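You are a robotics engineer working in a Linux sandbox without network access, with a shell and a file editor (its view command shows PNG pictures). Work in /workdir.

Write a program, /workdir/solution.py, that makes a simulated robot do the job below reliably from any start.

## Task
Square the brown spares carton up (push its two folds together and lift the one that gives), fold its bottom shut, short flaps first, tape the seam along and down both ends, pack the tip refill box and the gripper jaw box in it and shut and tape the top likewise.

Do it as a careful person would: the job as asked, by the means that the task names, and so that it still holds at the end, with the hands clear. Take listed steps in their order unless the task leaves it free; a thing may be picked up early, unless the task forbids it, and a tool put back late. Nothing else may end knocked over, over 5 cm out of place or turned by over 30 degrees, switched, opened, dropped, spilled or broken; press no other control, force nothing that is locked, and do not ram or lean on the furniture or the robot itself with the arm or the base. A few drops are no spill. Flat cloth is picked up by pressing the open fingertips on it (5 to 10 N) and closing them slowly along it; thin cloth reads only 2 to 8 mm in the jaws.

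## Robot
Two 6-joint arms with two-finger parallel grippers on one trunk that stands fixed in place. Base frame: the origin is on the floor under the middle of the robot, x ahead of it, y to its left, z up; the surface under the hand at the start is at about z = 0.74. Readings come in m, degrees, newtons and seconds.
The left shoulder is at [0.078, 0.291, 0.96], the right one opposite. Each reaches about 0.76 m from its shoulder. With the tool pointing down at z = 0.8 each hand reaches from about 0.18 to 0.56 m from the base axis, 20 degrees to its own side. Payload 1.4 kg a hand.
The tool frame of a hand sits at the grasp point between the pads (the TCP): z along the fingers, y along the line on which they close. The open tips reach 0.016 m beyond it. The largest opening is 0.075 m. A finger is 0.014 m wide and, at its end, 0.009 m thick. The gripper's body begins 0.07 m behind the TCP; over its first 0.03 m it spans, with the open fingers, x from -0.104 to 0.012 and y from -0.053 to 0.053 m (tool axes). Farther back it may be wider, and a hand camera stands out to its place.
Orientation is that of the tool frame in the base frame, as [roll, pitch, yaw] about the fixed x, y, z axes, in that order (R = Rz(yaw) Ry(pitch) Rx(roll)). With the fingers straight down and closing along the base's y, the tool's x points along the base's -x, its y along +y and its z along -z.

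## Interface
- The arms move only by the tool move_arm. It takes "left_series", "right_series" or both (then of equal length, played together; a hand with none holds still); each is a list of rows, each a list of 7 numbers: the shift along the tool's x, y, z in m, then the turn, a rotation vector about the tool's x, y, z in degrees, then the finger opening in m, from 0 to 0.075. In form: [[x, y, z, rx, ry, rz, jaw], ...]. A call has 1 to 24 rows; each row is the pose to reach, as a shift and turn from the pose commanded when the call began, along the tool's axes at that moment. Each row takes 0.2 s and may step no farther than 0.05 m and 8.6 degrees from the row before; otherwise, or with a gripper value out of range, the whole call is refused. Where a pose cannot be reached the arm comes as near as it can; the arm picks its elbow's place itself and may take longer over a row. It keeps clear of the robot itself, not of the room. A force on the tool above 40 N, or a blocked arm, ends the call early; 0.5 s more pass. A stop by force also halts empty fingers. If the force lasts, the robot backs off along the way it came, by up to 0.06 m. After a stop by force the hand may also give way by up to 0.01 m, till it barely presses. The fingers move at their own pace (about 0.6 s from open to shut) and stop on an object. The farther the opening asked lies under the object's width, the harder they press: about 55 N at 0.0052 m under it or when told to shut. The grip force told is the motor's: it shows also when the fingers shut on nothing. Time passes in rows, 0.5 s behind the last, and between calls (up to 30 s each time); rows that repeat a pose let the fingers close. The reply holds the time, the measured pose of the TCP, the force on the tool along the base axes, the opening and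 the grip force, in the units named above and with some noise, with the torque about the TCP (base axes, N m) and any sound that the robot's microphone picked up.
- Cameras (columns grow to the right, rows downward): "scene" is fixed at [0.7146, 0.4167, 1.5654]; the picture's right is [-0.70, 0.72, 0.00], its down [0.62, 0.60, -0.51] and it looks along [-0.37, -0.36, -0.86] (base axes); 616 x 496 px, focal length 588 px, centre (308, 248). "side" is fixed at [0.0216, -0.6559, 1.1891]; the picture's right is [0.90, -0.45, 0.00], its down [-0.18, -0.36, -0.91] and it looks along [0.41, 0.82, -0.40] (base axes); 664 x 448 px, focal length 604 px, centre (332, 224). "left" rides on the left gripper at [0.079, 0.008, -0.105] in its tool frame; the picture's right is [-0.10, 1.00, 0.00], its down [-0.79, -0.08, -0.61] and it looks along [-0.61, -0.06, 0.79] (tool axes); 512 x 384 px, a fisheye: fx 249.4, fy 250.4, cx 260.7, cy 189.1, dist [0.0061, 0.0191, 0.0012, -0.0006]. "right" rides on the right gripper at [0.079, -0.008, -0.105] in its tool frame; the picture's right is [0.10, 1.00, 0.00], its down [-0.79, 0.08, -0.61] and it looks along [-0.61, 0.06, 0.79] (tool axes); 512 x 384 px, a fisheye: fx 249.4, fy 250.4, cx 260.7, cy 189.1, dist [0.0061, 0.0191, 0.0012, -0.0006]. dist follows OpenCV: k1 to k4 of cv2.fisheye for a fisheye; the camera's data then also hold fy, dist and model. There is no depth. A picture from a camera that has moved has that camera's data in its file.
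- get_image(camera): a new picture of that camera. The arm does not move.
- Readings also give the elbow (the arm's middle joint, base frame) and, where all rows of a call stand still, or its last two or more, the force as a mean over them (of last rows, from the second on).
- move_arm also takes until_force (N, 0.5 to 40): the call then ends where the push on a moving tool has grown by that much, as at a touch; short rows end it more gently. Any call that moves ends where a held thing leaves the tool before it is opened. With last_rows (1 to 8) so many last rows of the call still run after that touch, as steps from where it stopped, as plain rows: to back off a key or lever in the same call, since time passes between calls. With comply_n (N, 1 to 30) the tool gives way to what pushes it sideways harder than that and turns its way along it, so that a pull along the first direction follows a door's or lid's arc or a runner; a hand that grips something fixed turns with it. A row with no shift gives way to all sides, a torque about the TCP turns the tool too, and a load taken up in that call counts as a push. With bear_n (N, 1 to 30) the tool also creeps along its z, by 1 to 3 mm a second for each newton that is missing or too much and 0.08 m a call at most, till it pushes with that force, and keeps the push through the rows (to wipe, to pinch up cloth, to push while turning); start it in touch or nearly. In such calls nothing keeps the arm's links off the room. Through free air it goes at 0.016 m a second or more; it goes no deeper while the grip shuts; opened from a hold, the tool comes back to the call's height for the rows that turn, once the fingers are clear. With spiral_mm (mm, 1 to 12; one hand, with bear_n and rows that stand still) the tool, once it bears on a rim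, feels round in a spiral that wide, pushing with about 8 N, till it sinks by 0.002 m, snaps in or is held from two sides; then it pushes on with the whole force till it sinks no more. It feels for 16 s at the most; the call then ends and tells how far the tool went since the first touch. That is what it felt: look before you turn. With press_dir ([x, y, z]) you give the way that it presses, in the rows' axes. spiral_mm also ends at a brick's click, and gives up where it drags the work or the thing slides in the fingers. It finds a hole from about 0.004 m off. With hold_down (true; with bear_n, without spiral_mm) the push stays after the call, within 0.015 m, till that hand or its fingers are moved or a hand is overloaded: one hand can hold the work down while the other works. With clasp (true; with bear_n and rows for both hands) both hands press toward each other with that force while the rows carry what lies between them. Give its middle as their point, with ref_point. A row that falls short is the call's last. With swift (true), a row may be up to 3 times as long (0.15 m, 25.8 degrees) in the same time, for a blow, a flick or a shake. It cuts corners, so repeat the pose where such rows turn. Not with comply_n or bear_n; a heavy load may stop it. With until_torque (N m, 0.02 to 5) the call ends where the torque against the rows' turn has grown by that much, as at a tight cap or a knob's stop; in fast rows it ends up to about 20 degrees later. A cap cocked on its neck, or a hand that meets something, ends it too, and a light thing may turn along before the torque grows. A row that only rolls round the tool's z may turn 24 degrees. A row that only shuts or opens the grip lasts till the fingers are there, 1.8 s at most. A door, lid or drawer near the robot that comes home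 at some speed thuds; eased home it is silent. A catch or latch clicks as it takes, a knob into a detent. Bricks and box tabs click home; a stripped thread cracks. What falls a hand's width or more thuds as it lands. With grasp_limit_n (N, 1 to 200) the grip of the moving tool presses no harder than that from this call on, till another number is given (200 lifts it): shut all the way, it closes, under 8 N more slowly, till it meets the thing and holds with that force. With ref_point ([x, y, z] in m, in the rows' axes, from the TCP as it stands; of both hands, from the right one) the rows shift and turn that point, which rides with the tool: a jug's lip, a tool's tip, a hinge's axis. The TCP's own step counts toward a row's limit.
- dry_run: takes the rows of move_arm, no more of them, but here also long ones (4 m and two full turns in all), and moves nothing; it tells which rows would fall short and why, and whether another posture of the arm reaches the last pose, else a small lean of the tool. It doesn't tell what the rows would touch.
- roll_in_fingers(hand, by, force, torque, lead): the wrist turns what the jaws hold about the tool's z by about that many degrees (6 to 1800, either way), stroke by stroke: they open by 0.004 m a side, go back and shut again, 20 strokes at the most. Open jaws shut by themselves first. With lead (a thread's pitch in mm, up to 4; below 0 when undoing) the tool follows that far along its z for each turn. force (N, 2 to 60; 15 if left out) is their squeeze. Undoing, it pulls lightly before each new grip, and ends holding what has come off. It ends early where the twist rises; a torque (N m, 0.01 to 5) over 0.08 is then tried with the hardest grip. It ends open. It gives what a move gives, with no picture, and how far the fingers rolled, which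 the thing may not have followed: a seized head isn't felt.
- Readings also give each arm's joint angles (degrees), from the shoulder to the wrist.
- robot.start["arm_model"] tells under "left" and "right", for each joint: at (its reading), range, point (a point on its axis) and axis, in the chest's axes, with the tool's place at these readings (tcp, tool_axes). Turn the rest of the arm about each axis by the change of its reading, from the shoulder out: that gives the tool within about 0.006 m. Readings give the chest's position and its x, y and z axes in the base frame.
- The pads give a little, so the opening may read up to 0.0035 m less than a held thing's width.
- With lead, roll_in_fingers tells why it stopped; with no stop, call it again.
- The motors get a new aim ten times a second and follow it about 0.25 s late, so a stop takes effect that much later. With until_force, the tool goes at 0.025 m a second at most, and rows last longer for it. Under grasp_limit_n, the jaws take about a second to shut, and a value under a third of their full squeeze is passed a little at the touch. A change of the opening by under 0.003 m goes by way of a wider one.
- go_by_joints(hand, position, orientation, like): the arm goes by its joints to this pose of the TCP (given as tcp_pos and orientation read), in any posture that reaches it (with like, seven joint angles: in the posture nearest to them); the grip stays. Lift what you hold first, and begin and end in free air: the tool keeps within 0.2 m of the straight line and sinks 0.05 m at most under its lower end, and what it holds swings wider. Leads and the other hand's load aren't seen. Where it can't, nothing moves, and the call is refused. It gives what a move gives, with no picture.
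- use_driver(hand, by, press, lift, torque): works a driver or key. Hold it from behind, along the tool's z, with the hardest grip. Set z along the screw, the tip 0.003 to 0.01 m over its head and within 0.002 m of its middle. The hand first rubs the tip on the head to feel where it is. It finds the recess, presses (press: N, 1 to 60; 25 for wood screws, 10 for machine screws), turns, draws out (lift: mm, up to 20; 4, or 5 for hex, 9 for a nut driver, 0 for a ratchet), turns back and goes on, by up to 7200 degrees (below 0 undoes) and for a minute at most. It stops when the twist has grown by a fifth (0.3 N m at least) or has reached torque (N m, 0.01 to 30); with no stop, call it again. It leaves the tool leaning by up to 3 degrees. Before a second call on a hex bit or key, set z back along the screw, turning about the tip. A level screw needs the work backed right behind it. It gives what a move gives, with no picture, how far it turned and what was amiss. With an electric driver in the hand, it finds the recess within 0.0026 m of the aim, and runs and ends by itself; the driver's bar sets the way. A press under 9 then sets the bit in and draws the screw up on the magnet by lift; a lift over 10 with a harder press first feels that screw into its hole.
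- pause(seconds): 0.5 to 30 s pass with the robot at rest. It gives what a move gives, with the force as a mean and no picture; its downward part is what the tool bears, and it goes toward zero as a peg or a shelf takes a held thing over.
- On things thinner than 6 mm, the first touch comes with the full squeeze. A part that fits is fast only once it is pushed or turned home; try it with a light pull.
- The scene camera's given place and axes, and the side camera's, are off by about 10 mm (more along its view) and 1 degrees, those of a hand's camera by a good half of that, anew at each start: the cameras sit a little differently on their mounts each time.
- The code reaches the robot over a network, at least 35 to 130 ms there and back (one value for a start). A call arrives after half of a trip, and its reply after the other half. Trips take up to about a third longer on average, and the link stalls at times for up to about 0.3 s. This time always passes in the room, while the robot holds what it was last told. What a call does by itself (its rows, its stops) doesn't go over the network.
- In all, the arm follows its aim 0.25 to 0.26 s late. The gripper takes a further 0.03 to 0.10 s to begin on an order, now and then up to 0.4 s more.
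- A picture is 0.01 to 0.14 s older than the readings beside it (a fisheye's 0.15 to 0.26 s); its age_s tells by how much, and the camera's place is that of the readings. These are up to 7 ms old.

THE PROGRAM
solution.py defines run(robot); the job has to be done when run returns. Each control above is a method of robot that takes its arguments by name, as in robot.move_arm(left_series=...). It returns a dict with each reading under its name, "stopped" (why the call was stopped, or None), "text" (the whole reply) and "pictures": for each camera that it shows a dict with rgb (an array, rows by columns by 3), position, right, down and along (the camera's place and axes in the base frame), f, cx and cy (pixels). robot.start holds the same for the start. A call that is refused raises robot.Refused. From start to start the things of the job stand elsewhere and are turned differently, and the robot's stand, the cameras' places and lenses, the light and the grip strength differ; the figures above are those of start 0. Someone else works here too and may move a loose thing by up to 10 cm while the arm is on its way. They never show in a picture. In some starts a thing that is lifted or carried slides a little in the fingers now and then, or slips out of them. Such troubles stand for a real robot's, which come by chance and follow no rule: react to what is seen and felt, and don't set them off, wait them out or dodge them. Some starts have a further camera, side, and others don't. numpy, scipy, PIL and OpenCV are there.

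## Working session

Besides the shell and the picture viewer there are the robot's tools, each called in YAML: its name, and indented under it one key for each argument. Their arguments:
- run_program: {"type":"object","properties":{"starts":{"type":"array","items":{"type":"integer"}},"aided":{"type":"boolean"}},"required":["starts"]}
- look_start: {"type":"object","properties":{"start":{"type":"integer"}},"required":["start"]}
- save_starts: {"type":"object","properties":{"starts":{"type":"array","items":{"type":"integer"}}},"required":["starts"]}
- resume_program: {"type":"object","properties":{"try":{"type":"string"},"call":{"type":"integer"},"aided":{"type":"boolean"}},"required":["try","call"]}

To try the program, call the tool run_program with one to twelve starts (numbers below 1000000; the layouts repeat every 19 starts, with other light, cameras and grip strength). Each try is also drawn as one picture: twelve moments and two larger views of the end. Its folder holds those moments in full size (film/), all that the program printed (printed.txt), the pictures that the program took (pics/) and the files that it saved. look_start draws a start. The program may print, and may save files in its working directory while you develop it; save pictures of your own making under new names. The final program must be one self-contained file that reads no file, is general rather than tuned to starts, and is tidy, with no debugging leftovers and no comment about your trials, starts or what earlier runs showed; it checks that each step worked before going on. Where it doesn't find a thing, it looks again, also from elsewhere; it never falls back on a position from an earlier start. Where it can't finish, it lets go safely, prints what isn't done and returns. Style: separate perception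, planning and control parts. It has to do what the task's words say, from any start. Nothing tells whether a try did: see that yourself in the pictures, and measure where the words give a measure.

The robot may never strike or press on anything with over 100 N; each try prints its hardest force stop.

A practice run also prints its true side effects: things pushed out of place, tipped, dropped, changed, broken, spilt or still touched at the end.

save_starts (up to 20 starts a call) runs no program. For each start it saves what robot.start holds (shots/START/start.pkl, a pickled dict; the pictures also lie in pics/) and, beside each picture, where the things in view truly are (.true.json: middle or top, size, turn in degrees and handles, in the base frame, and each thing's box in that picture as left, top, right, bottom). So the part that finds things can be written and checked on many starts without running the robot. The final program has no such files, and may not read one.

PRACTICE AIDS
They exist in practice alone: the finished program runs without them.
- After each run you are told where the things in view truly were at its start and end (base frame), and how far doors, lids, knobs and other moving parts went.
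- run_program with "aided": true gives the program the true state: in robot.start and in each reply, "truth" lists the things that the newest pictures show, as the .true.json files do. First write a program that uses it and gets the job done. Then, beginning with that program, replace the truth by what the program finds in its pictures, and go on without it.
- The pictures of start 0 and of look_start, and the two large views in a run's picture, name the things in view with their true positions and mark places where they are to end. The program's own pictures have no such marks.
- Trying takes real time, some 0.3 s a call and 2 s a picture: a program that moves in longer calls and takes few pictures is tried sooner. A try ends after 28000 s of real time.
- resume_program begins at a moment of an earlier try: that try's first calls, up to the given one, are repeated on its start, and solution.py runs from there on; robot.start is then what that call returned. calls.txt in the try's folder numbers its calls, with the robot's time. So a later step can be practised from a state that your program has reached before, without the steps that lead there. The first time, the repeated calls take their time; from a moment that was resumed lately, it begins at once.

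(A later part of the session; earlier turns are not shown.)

```bash
cd /workdir; ls; wc -l s/*; cat s/f_job.py
```

```text
build.sh
cal.py
cal2.py
dev.py
exp1.py
exp10.py
exp11.py
exp12.py
exp13.py
exp14.py
exp15.py
exp16.py
exp17.py
exp18.py
exp19.py
exp2.py
exp20.py
exp21.py
exp22.py
exp23.py
exp24.py
exp25.py
exp26.py
exp27.py
exp28.py
exp29.py
exp2_sq.py
exp3.py
exp30.py
exp4.py
exp5.py
exp6.py
exp7.py
exp8.py
exp9.py
exp9_pop.py
fitf.py
fitk.py
lg.py
lg.sh
lgs.sh
mk.sh
mock.py
pics
runs
s
s_bak11
s_bak12
sh.py
shots
solution.py
src
start0
sub.py
t
tmp
util.py
   109 s/a_geometry.py
   343 s/b_models.py
   577 s/c_perception.py
   423 s/d_planning.py
   222 s/e_control.py
   758 s/f_job.py
  2432 total


# ======================================================================================================
# The job
# ======================================================================================================

CARTON, GUN, LEAFLET = 'carton', 'tape gun', 'leaflet'
REFILLS, JAWS = 'tip refill box', 'gripper jaw box'
WHOLE_TABLE = ((0.18, 0.9), (-0.7, 0.7))
HAUNTS = {CARTON: (WHOLE_TABLE, 60), LEAFLET: (((0.58, 0.85), (-0.3, 0.3)), 30)}    # where to search, and how far turned


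class Failed(Exception):
    """The job can't be finished."""


def near(T, place, shift=0.025, turn=7):
    return length((T - place)[:2, 3]) < shift and abs(wrapped(yaw_of(T) - yaw_of(place))) < turn


class Workplace:
    """Keeps track of the things on the table by looking, and picks and places them."""

    def __init__(self, robot):
        self.rig = Rig(robot)
        self.arms = self.rig.arms
        self.cameras = Cameras(robot, self.arms)
        self.things, self.doubts, self.alarms, self.homes, self.unseen = {}, {}, {}, {}, UNSEEN

    # -------------------------------------------------------------------------------------- knowing

    def others(self, *names):
        """All things but the named ones, where they are now."""
        for arm in self.arms.values():
            if arm.load:
                self.things[arm.load.name] = self.things[arm.load.name].at(arm.T @ inv(arm.load.grasp), resting=False)
        return [thing for name, thing in self.things.items() if name not in names]

    def space(self, *names):
        """What the arms have to keep off; the named things and those in the hands don't count."""
        held = [arm.load.name for arm in self.arms.values() if arm.load]
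        return Space(self.unseen + solids_of(self.others(*names, *held)))

    def expect(self, *guesses):
        """Notes how a thing may end up, the likeliest way first."""
        self.doubts[guesses[0].name] = [*guesses, self.things[guesses[0].name]]
        self.things[guesses[0].name] = guesses[0]

    def view(self, spots, choice=0, bearings=None):
        """Pictures from the scene camera and from the hands, each at a viewpoint for its spot."""
        space, aims = self.space(), {hand: at_rest(hand).T for hand in HANDS}
        for hand, spot in spots.items():
            other = self.arms[OTHER[hand]]
            other_arm = other.spheres(other.kinematics.solve(aims[other.name], RELAXED)[0], whole=True)
            views = viewpoints(self.arms[hand], np.asarray(spot), space, other_arm, self.cameras.mounts['scene'][:3, 3], bearings)
            if views:
                aims[hand] = views[choice % len(views)]
        self.rig.travel(space, **aims)
        return [self.cameras.take(name) for name in ('scene', *spots)]

    def find(self, name, hands=HANDS, pictures=()):
        """Looks for a thing from more and more viewpoints, where it is expected and else all over the table."""
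        guesses, pictures = self.doubts.get(name, [self.things[name]]), list(pictures)
        spot = guesses[0].T[:3, 3]
        for choice in range(4):
            if choice or not pictures:
                wide = Y * 0.12 * max(choice - 1, 0)
                pictures += self.view({hand: spot + SIDE[hand] * wide for hand in hands}, choice)
            thing, verdict = locate(pictures, guesses, self.others(name), *HAUNTS.get(name, [WHOLE_TABLE]))
            if verdict == 'seen':
                self.doubts.pop(name, None)
                self.things[name] = thing
                return thing
        raise Failed(f'the {name} is nowhere to be seen')

    def confirm(self, name, leeway=0.012):
        """Makes sure, from where the cameras stand, that a thing hasn't moved.

        If it seems gone from a place where it seemed gone before and then was found, they merely see it badly.
        """
        thing, alarm = self.things[name], self.alarms.pop(name, None)
        seen, verdict = locate([self.cameras.take(camera) for camera in ('scene', *HANDS)], [thing], self.others(name))
        self.things[name] = seen
        if verdict == 'lost' and not (alarm is not None and near(thing.T, alarm, leeway)):
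            self.alarms[name] = thing.T
        if name in self.alarms or not near(seen.T, thing.T, leeway):
            self.expect(seen)
            raise Interrupted(f'the {name} has moved')
        return seen

    def calibrate(self):
        """Finds the carton, and learns from it how the arms and the cameras differ from what they read."""
        self.things.setdefault(CARTON, Carton().laid(FLAT_PLACE, 2))
        self.find(CARTON, pictures=[self.cameras.take(name) for name in ('scene', *HANDS)])
        carton, space, sightings = self.find(CARTON), self.space(), []
        scene_camera = self.cameras.mounts['scene'][:3, 3]
        self.rig.travel(space, *(out_of_sight(arm, scene_camera, carton, space) for arm in self.arms.values()))
        scene = sight(self.cameras.take('scene'), carton, 'scene')
        for hand, arm in self.arms.items():
            self.rig.travel(space, **{OTHER[hand]: at_rest(OTHER[hand])})
            pictures = []
            for T in calibration_poses(arm, self.arms[OTHER[hand]], carton.T[:3, 3], space):
                self.rig.travel(space, **{hand: Aim(T, jaw=JAW_OPEN)})
                pictures.append(self.cameras.take(hand))
                sightings.append(sight(pictures[-1], carton, hand, arm.q))
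                scene = scene or sight(self.cameras.take('scene'), carton, 'scene')
            sightings.append(self.cameras.sight_fingers(hand, pictures))
        if apart(self.find(CARTON).T, carton.T)[0] > 0.008:
            raise Interrupted('the carton has moved')
        sightings = [seen for seen in [*sightings, scene] if seen]
        sighted = [seen.camera for seen in sightings]
        if min(map(sighted.count, HANDS)) < 6:
            raise Interrupted('the hands saw too little of the carton')
        offsets, mounts, self.things[CARTON] = calibrate(
            {hand: arm.kinematics for hand, arm in self.arms.items()}, self.cameras.mounts, sightings, carton)
        self.cameras.adopt(mounts, sighted)
        for hand, arm in self.arms.items():
            arm.set_offsets(offsets[hand])

    def survey(self):
        """Finds the other things."""
        pictures = []
        for x, y in ((0.4, 0.42), (0.6, 0.18)):
            pictures += self.view({hand: (x, y * SIDE[hand], TABLE) for hand in HANDS})
        for thing, x, y in ((leaflet(), 0.7, 0), (Gun(), 0.35, -0.4),
                            (Box(REFILLS, (0.135, 0.052, 0.042), 'yellow'), 0.5, 0.3),
                            (Box(JAWS, (0.125, 0.05, 0.036), 'blue'), 0.5, -0.3)):
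            self.things[thing.name] = thing.at(shifted(thing.T, [x, y, 0]))
            try:
                self.find(thing.name, pictures=pictures)
            except Failed:
                del self.things[thing.name]
                if thing.name != LEAFLET:
                    raise
        self.unseen = []

    # -------------------------------------------------------------------------------------- handling

    def hand_for(self, name):
        holders = [hand for hand, arm in self.arms.items() if arm.load and arm.load.name == name]
        return holders[0] if holders else 'left' if name != GUN and self.things[name].T[1, 3] > 0 else 'right'

    def go(self, hand, aim):
        """Takes one hand somewhere through free air, and the other out of its way."""
        self.rig.travel(self.space(), **{OTHER[hand]: at_rest(OTHER[hand]), hand: aim})

    def pick(self, hand, thing, grasp):
        """Takes a thing off the table with a grasp, which is the tool's pose in the thing's axes."""
        arm, rig, grip = self.arms[hand], self.rig, thing.grip
        self.things[thing.name] = thing
        self.go(hand, Aim(shifted(thing.T @ grasp, 0.06 * Z), jaw=grip.width + 0.028))
        T = self.confirm(thing.name, 0.015).T @ grasp
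        self.expect(self.things[thing.name])
        rig.move(**{hand: [shifted(T, 0.04 * Z), T]}, speed=0.07)
        if arm.error()[2] > 0.008:
            raise Interrupted(f'the fingers met the {thing.name}')
        rig.settle(hand)
        rig.move(**{hand: Aim(jaw=0)}, rows=8, grasp_limit_n=grip.force)
        if abs(arm.width - grip.width) > 0.007:
            raise Interrupted(f'the grasp of the {thing.name} failed')
        arm.load = Load(thing.name, grasp, grip, self.things[thing.name])
        self.homes.setdefault(thing.name, arm.load.origin)
        rig.move(**{hand: shifted(T, 0.05 * Z)}, speed=0.1)
        del self.doubts[thing.name]

    def measure_grasp(self, hand):
        """Looks at what a hand holds, which may have slid in the fingers."""
        arm, mount = self.arms[hand], self.cameras.mounts[hand]
        grasp = seen_grasp(self.cameras.take(hand), mount, self.things[arm.load.name], arm.load.grasp)
        arm.load = arm.load._replace(grasp=grasp)
        return grasp

    def release(self, hand, jaw):
        arm = self.arms[hand]
        arm.load = None
        self.rig.move(**{hand: Aim()})
        self.rig.move(**{hand: Aim(jaw=jaw)}, rows=5, grasp_limit_n=200)

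    def put(self, hand, thing):
        """Sets what a hand holds down on the table as this thing lies."""
        arm, rig = self.arms[hand], self.rig
        T = thing.T @ arm.load.grasp
        self.go(hand, shifted(T, 0.05 * Z))
        rig.move(**{hand: shifted(T, 0.015 * Z)}, speed=0.08)
        rig.settle(hand)
        rig.move(**{hand: T}, speed=0.03)
        self.expect(thing)
        self.release(hand, thing.grip.width + 0.025)
        rig.move(**{hand: shifted(T, 0.08 * Z)}, speed=0.1)
        self.find(thing.name, [hand], [self.cameras.take(name) for name in ('scene', hand)])

    def free_place(self, thing, grasp, taken, suits=lambda place: True):
        """The nearest place for a thing that is clear of the polygons taken and of the other things."""
        arm, space = self.arms[self.hand_for(thing.name)], self.space(thing.name)
        taken = taken + [(footprint(other), 0.02) for other in self.others(thing.name)]
        for place in parking_places(thing, taken, (0, 15, -15) if thing.name == GUN else range(-90, 91, 30)):
            if grasp_comfort(arm, place, grasp, space) > 8 and suits(place):
                return place
        raise Failed(f'there is no room for the {thing.name}')

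    def shift(self, name, taken, suits=lambda place: True):
        """Sets a thing elsewhere; the gun is turned as it first lay."""
        hand = self.hand_for(name)
        ease, thing, grasp = best_grasp(self.arms[hand], moving_grasps(self.things[name]), self.space(name))
        if ease < 0:
            raise Failed(f'the {name} is out of reach')
        place = self.free_place(self.homes.get(GUN, thing) if name == GUN else thing, grasp, taken, suits)
        self.pick(hand, thing, grasp)
        self.put(hand, place)

    def put_back(self, hand, taken=()):
        """Sets what a hand holds down near where it was taken."""
        load = self.arms[hand].load
        if load:
            self.put(hand, self.free_place(load.origin, load.grasp, list(taken)))

    def back_off(self):
        """Takes the pressure off and draws the hands back from what they touch; notes what has slipped from them."""
        self.rig.pause(1)
        for hand, arm in self.arms.items():
            if arm.load and arm.width < arm.load.grip.width / 2:
                self.others()
                self.expect(*self.things[arm.load.name].fallen())
                arm.load = None
            if not arm.load and arm.jaw < arm.width - 0.002:
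                self.release(hand, arm.width + 0.015)
        self.rig.move(Aim(), Aim(), speed=0.08)
        for hand, arm in self.arms.items():
            if self.space().gaps(arm.spheres(arm.q)).min() < 0.025:
                self.rig.move(**{hand: shifted(arm.aim, 0.03 * Z - 0.03 * arm.aim[:3, 2])}, speed=0.08)

    def look_after(self, name, hands):
        """Finds out what became of a thing that was being handled."""
        self.find(name, hands)

    def attempt(self, step, tries=8):
        """Does a step. Where it is interrupted, it backs off, looks anew and goes on from what it sees."""
        for number in range(tries):
            try:
                if number:
                    self.back_off()
                    for name in list(self.doubts):
                        self.look_after(name, [hand for hand, arm in self.arms.items() if not arm.load])
                return step()
            except Interrupted as interruption:
                reason = interruption
        raise Failed(reason)


class Job(Workplace):
    """The steps of the job. Each begins from what was last seen, so that it can be done again."""

    def __init__(self, robot):
        super().__init__(robot)
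        self.pushes, self.strip_laid, self.poor_strips, self.packed = 0, False, 0, []

    @property
    def carton(self):
        return self.things[CARTON]

    def steps(self):
        return [('find the carton', self.calibrate), ('find the other things', self.survey),
                ('square the carton up', self.square_up), ('stand it on its top', lambda: self.stand(1)),
                ('fold its bottom shut and tape it', self.close_end), ('turn the carton over', self.turn_over),
                (f'pack the {REFILLS}', lambda: self.pack(REFILLS, -0.025, -0.018, 6)),
                ('push it to one side', self.push_aside),
                (f'pack the {JAWS}', lambda: self.pack(JAWS, -0.02, 0.025, -11)),
                ('fold the top shut and tape it', self.close_end), ('take the hands away', self.withdraw)]

    def approach(self, left, right):
        """Takes the hands, emptied, next to the carton and makes sure that it is still there."""
        for hand, aim in zip(HANDS, (left, right)):
            if aim is not None:
                self.put_back(hand, [(WORK_AREA, 0)])
        self.rig.travel(self.space(), left, right)
        self.rig.settle(*HANDS)
        self.confirm(CARTON)

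    def view_ends(self, choice=0):
        """Low, close pictures of both ends of the standing carton."""
        spots = {hand: apply(self.carton.rim(), [-SIDE[hand] * LONG / 2, 0, -0.02]) for hand in HANDS}
        return self.view(spots, choice, CLOSE_BEARINGS)

    def withdraw(self):
        self.rig.travel(self.space(), *map(at_rest, HANDS))

< truncated lines 353-529 >
...s['wall'], self.rig
        end = shifted(goal, (start[2, 3] - TABLE) * Z)

        def aims(share, height, jaw):
            return [pinching(between(start, end, share), hand, height, jaw, wall + share * (91 - wall)) for hand in HANDS]

        self.approach(*aims(0, 0.05, 0.055))
        self.expect(self.carton.at(goal, angles={'wall': 90}))
        rig.move(*aims(0, 0, 0.055), speed=0.08)
        rig.move(*aims(0, 0, 0), rows=5)
        rig.move_both([aims(share, 0.003, 0) for share in (0.3, 0.6, 1)], speed=0.06, turn=3)
        rig.move(*aims(1, 0, 0.05), rows=4)
        rig.move(*aims(1, 0.05, 0.05))
        self.find(CARTON)

    def turn_over(self):
        self.stand(-1)
        self.things[CARTON] = self.carton.renamed()

    # -------------------------------------------------------------------------------------- shutting an end

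    def close_end(self):
        if not self.strip_laid:
            self.fold_flaps()
            self.tape()
        self.stow_gun()
        self.check_tape()

    def fold_flaps(self):
        if self.carton.flap('front') < 25 and min(map(self.carton.flap, HANDS)) < 70:
            self.set_square()
            self.fold_short_flaps()
        place = taping_place([self.things[LEAFLET]] if LEAFLET in self.things else [])
        for _ in range(3):
            if self.carton.flap('back') < 25 and not near(self.carton.T, place, 0.011, 3):
                self.swing(place)
        self.bring(place, 0.02, 5)
        if self.carton.flap('front') < 40:
            self.bend_front_flap()
        if self.carton.flap('back') < 40:
            self.bend_back_flap()

    def fold_short_flaps(self):
        """Folds the short flaps far in, since they spring back by two fifths; boxes inside stop the left one early."""
        rim, rig = self.carton.rim(), self.rig
        first, last = (-32, {'left': 140, 'right': 165}) if self.packed else (-6, dict.fromkeys(HANDS, 165))

        def aims(angle, push=0, gap=0.0):
            return [on_short_flap(rim, hand, min(angle, last[hand]), push, gap) for hand in HANDS]

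        self.approach(*aims(first, 0, 0.03))
        self.expect(self.carton)
        rig.move(*aims(first), speed=0.05)
        rig.move_both([aims(angle, 2) for angle in range(first + 15, 151, 15)] + [aims(160, 3), aims(165, 5)], speed=0.05)
        self.expect(self.carton.folded(**{hand: 0.59 * angle for hand, angle in last.items()}))
        rig.pause(5)
        rig.move_both([aims(120), aims(90), aims(70), aims(70, 0, 0.03)], speed=0.08)
        if min(map(self.find(CARTON, pictures=self.view_ends()).flap, HANDS)) < 70:
            raise Interrupted('a short flap is not folded')

    def bend_front_flap(self):
        """Folds the front flap down once, while the left hand steadies the carton and keeps the short flap under."""
        rim, rig, first = self.carton.rim(), self.rig, self.carton.flap('front')
        angles = np.linspace(first, 88, 7)

        def steady(pull=0):
            return astride_back_flap(rim, 0.0475, 0.003, 0.053, pull)

        self.approach(astride_back_flap(rim, 0.058, 0.10, 0.065), on_long_flap(rim, 'front', first, gap=0.03))
        self.expect(self.carton.folded(front=51), self.carton.folded(front=25))
        rig.move(astride_back_flap(rim, 0.058, 0.003, 0.065), on_long_flap(rim, 'front', first, gap=0.02), speed=0.08)
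        rig.settle(*HANDS)
        rig.move(steady(), on_long_flap(rim, 'front', first), speed=0.04)
        rig.move([steady(6 * cos(a)) for a in angles], [on_long_flap(rim, 'front', a, 6) for a in angles], speed=0.04)
        rig.pause(4)
        rig.move([steady(1), steady()], [on_long_flap(rim, 'front', *place) for place in ((70, 3), (50, 0), (45, 0, 0.02))],
                 speed=0.06)
        rig.move([astride_back_flap(rim, 0.055, height, 0.065) for height in (0.003, 0.095)])
        if self.find(CARTON).flap('front') < 40:
            raise Interrupted('the front flap sprang back')

    def bend_back_flap(self):
        rim, rig, first = self.carton.rim(), self.rig, self.carton.flap('back')
        angles = np.linspace(first, 88, 7)
        self.approach(on_long_flap(rim, 'back', first, gap=0.02), against_front_wall(rim, 0.02))
        self.expect(self.carton.folded(back=51), self.carton.folded(back=25))
        rig.move(on_long_flap(rim, 'back', first), against_front_wall(rim, 0), speed=0.04)
        rig.move([on_long_flap(rim, 'back', a, 6) for a in angles], [against_front_wall(rim, 0, 6 * cos(a)) for a in angles],
                 speed=0.04)
        rig.pause(4)
        rig.move([on_long_flap(rim, 'back', *place) for place in ((70, 3), (50, 0), (45, 0, 0.03))],
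                 [against_front_wall(rim, *place) for place in ((0, 1), (0, 0), (0.04, 0))], speed=0.06)
        if self.find(CARTON).flap('back') < 40:
            raise Interrupted('the back flap sprang back')

    def on_seam(self, along, height, lean, forward=0.0, upward=0.0):
        """The right hand's aim for a place of the gun's roller and a force on it."""
        rim, grasp = self.carton.rim(), self.arms['right'].load.grasp
        return Aim(gun_on_seam(rim, along, height, lean) @ grasp, upward * Z - forward * rim[:3, 0], at=inv(grasp)[:3, 3])

    def take_gun(self):
        """Takes the gun as taping needs it held; where it lies badly for that, it is first laid anew."""
        def ease(gun):
            return grasp_comfort(self.arms['right'], gun, gun_grasp(), self.space(GUN))

        if not self.arms['right'].load:
            if ease(self.things[GUN]) < 2:
                self.shift(GUN, [], lambda place: ease(place) > 8)
            self.pick('right', self.things[GUN], gun_grasp())

    def tape(self):
        """Holds the long flaps shut and lays one strip up the right wall, along the seam and down the left wall."""
        rig, gun = self.rig, self.on_seam
        self.take_gun()
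        self.go('right', gun(0.145, 0.04, -8))
        rig.move(right=gun(0.145, 0.03, -8), speed=0.04)
        self.measure_grasp('right')
        rim = self.carton.rim()
        self.approach(on_both_flaps(rim, 50, height=0.03), None)
        self.expect(self.carton.folded(front=90, back=90))
        rig.move([on_both_flaps(rim, angle, 15 * sin(angle) * (angle > 50)) for angle in range(50, 91, 10)], speed=0.04)
        self.confirm(CARTON)
        rim, wall = self.carton.rim(), LONG / 2 + BOARD + ROLLER
        for push in (5.5, 7, 8.5):
            rig.heard()
            rig.move(right=[gun(0.138, -0.01, -8), gun(0.135, -0.046, -8)], speed=0.06)
            rig.move(right=[gun(wall, -0.045, -8), gun(wall, -0.042, -8, push)], speed=0.04, hold=3)
            rig.move(right=gun(wall, -0.012, -8, push, 1), speed=0.03)
            if 'rip' in rig.heard():
                break
        rig.move(right=[gun(wall, -0.008, -8, 2, 1), gun(wall, 0.02, -8, 0, 1), gun(0.10, 0.02, -8),
                        gun(0.098, ROLLER, -8, 1, -8), gun(0.03, ROLLER, -18, 1.5, -8)], speed=0.04)
        held = self.arms['left'].aim
        rig.move(Aim(), speed=0.04)
        rig.move([shifted(held, rim[:3, :3] @ step) for step in ([-0.01, 0, 0.03], [-0.03, 0.08, 0.03])])
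        rig.move(beside_seam(rim, -0.04, 0.095, 0.025), by_joints=True)
        rig.move(right=[gun(-0.04, ROLLER, 18, 1.5, -8), gun(-0.09, ROLLER, 47, 1.5, -8)], speed=0.04)
        rig.move([beside_seam(rim, -0.02, 0.055, 0.015), beside_seam(rim, -0.02, 0.043)], speed=0.08)
        rig.move(beside_seam(rim, -0.02, 0.043, press=15), speed=0.04)
        rig.move(right=[gun(-0.105, ROLLER, 47, 1.5, -7), gun(-0.108, ROLLER, 47, 1, -1), gun(-0.13, 0.01, 47, 1),
                        gun(-0.13, -0.014, 47), gun(-wall, -0.014, 47), gun(-wall, -0.014, 47, -5.5)], speed=0.04, hold=2)
        rig.move(right=gun(-wall, -0.042, 47, -5.5, -1), speed=0.03)
        rig.heard()
        for lean in (38, 30, 20):
            rig.move(right=gun(-wall, -0.042, lean, -4), speed=0.04)
            if 'snap' in rig.heard():
                break
        self.strip_laid = True
        rig.move(right=[gun(-wall, -0.042, lean), gun(-0.136, -0.04, lean), gun(-0.138, -0.04, 35)], speed=0.06)
        rig.move([Aim(), shifted(self.arms['left'].aim, [-0.01, 0.01, 0.02])], speed=0.06)
        rig.travel(self.space(), at_rest('left'))
        rig.move(right=[gun(-0.138, 0.04, 30), gun(-0.05, 0.07, 0)], speed=0.1)

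    def stow_gun(self):
        """Lays the gun where it was, or, while there is work to do, as near as leaves room for that."""
        place = self.free_place(self.homes[GUN], gun_grasp(), [] if self.packed else [(WORK_AREA, 0)])
        if self.arms['right'].load or not near(self.things[GUN].T, place.T, 0.03, 20):
            self.take_gun()
            self.put('right', place)
        if not near(self.things[GUN].T, place.T, 0.03, 20):
            raise Interrupted('the gun does not lie where it was put')

    def check_tape(self):
        """Looks whether the flaps stay shut and tape lies along the seam and down both ends."""
        pictures, least = [], 0.4 if self.poor_strips else 0.65
        self.expect(self.carton.folded(front=90, back=90), self.carton.folded(front=51, back=51))
        for choice in range(3):
            pictures += self.view_ends(choice)
            shares = taped_shares(pictures, self.find(CARTON, pictures=pictures), self.others(CARTON))
            if (shares > least).all():
                break
        self.strip_laid = False
        self.poor_strips += 1
        if min(self.carton.flap('front'), self.carton.flap('back')) < 80 or (shares <= least).any():
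            raise Interrupted('the tape did not take everywhere')
        self.poor_strips = 0

    # -------------------------------------------------------------------------------------- packing

    def splay(self):
        """Bends the short flaps outward, to make way for the hands."""
        rim, rig = self.carton.rim(), self.rig

        def aims(*place, **more):
            return [in_short_flap(rim, hand, *place, **more) for hand in HANDS]

        self.approach(*aims(0, gap=0.012, height=0.05))
        self.expect(self.carton.folded(left=-24, right=-24))
        rig.move(*aims(0, gap=0.012))
        rig.move_both([aims(angle, 3) for angle in (10, 25, 40, 55)], speed=0.04)
        rig.pause(4)
        rig.move_both([aims(25), aims(0), aims(0, height=0.06)], speed=0.06)
        if max(map(self.find(CARTON).flap, HANDS)) > -12:
            raise Interrupted('a short flap sprang back')

    def open_wide(self):
        self.bring(FOLDING_PLACE)
        if max(map(self.carton.flap, HANDS)) > -12:
            self.splay()

    def take_box(self, name, along):
        """Takes a box as the carton needs it held; one that lies badly for that is first set elsewhere."""
        def grasp_of(box):
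            hand = self.hand_for(name)
            return best_grasp(self.arms[hand], packing_grasps(box, hand, along), self.space(name))

        def suits(place):
            return all(grasp_of(place.nudged({axis: off}))[0] > 6 for axis, off in product('xy', (0.012, -0.012)))

        if grasp_of(self.things[name])[0] < 3:
            self.shift(name, [], suits)
        ease, box, grasp = grasp_of(self.things[name])
        if ease < 0:
            raise Interrupted(f'the {name} is out of reach')
        self.pick(self.hand_for(name), box, grasp)

    def pack(self, name, along, across, tilt):
        """Lays a box along one long wall; it goes in tilted, so that the hand keeps clear of that wall."""
        if name in self.packed:
            return
        self.open_wide()
        hand, rig = self.hand_for(name), self.rig
        if not self.arms[hand].load:
            self.take_box(name, along)

        def inside(share, height, lean=0.0):
            pitch = np.interp(height, (0.12, 0.19), (0, 12))
            return in_carton(self.carton, self.things[name], hand, along, share * across, height, lean * tilt, pitch)

        self.go(hand, inside(0.3, 0.2) @ self.arms[hand].load.grasp)
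        grasp = self.measure_grasp(hand)
        self.confirm(CARTON)
        rig.move(**{hand: [inside(0.3, 0.19) @ grasp, inside(0.4, 0.12, 0.3) @ grasp]}, speed=0.06)
        rig.settle(hand)
        rig.move(**{hand: [inside(0.75, 0.05, 1) @ grasp, inside(1, 0.002, 1) @ grasp]}, speed=0.04)
        self.things[name] = box = self.things[name].at(inside(1, 0))
        self.release(hand, box.size[1] + 0.006)
        rig.move(**{hand: [inside(0.75, 0.03, 1) @ grasp, inside(0.2, 0.10) @ grasp, inside(0, 0.17) @ grasp]}, speed=0.06)
        if not shows_inside(self.cameras.take(hand), self.carton, box):
            self.expect(*box.fallen())
            raise Interrupted(f'the {name} is not in the carton')
        self.note_packed(name)
        self.find(CARTON)

    def note_packed(self, name):
        self.packed.append(self.things.pop(name).name)
        self.doubts.pop(name, None)
        self.expect(self.carton)

    def look_after(self, name, hands):
        """A box that left the fingers over the carton may have landed in it."""
        thing, carton = self.things[name], self.carton
        if isinstance(thing, Box) and carton.T[2, 2] > 0.5 and clearance(footprint(thing), footprint(carton)) < 0.02:
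            if any(shows_inside(picture, carton, thing) for picture in self.view(dict.fromkeys(hands, carton.rim()[:3, 3]))):
                return self.note_packed(name)
        self.find(name, hands)

    def push_aside(self):
        """Slides the first box against the near wall, which leaves room for the second and the fingers."""
        self.open_wide()
        self.approach(beside_box(self.carton, 'left', 0.008, 0.185, 0, pitch=10), at_rest('right'))

        def tips(*place, **more):
            return beside_box(self.carton, 'left', *place, **more)

        self.rig.move([tips(0.015, 0.1, -6), tips(0.025, 0.055, -10)], speed=0.08)
        self.rig.settle('left')
        self.rig.move([tips(0.025, 0.016, -10), tips(0.01, 0.016, -3), tips(-0.007, 0.016, 0)], speed=0.03)
        self.rig.move([tips(0.003, 0.02, 0), tips(0.003, 0.12, 0), tips(0.003, 0.185, 0, pitch=10)], speed=0.08)
        self.expect(self.carton)
        self.find(CARTON)

    # -------------------------------------------------------------------------------------- giving up

    def let_go(self):
        """Sets down what the hands hold and takes them away, as far as that can be done."""
        try:
            self.back_off()
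            for hand in HANDS:
                self.put_back(hand)
            self.withdraw()
        except (Interrupted, Failed) as reason:
            print(f'The hands could not be cleared: {reason}.')


def run(robot):
    job = Job(robot)
    steps = job.steps()
    for number, (_, step) in enumerate(steps):
        try:
            job.attempt(step)
        except Failed as reason:
            job.let_go()
            print(f'Gave up: {reason}. Not done: {"; ".join(text for text, _ in steps[number:])}.')
            return
    print('The carton is packed, shut and taped.')
```

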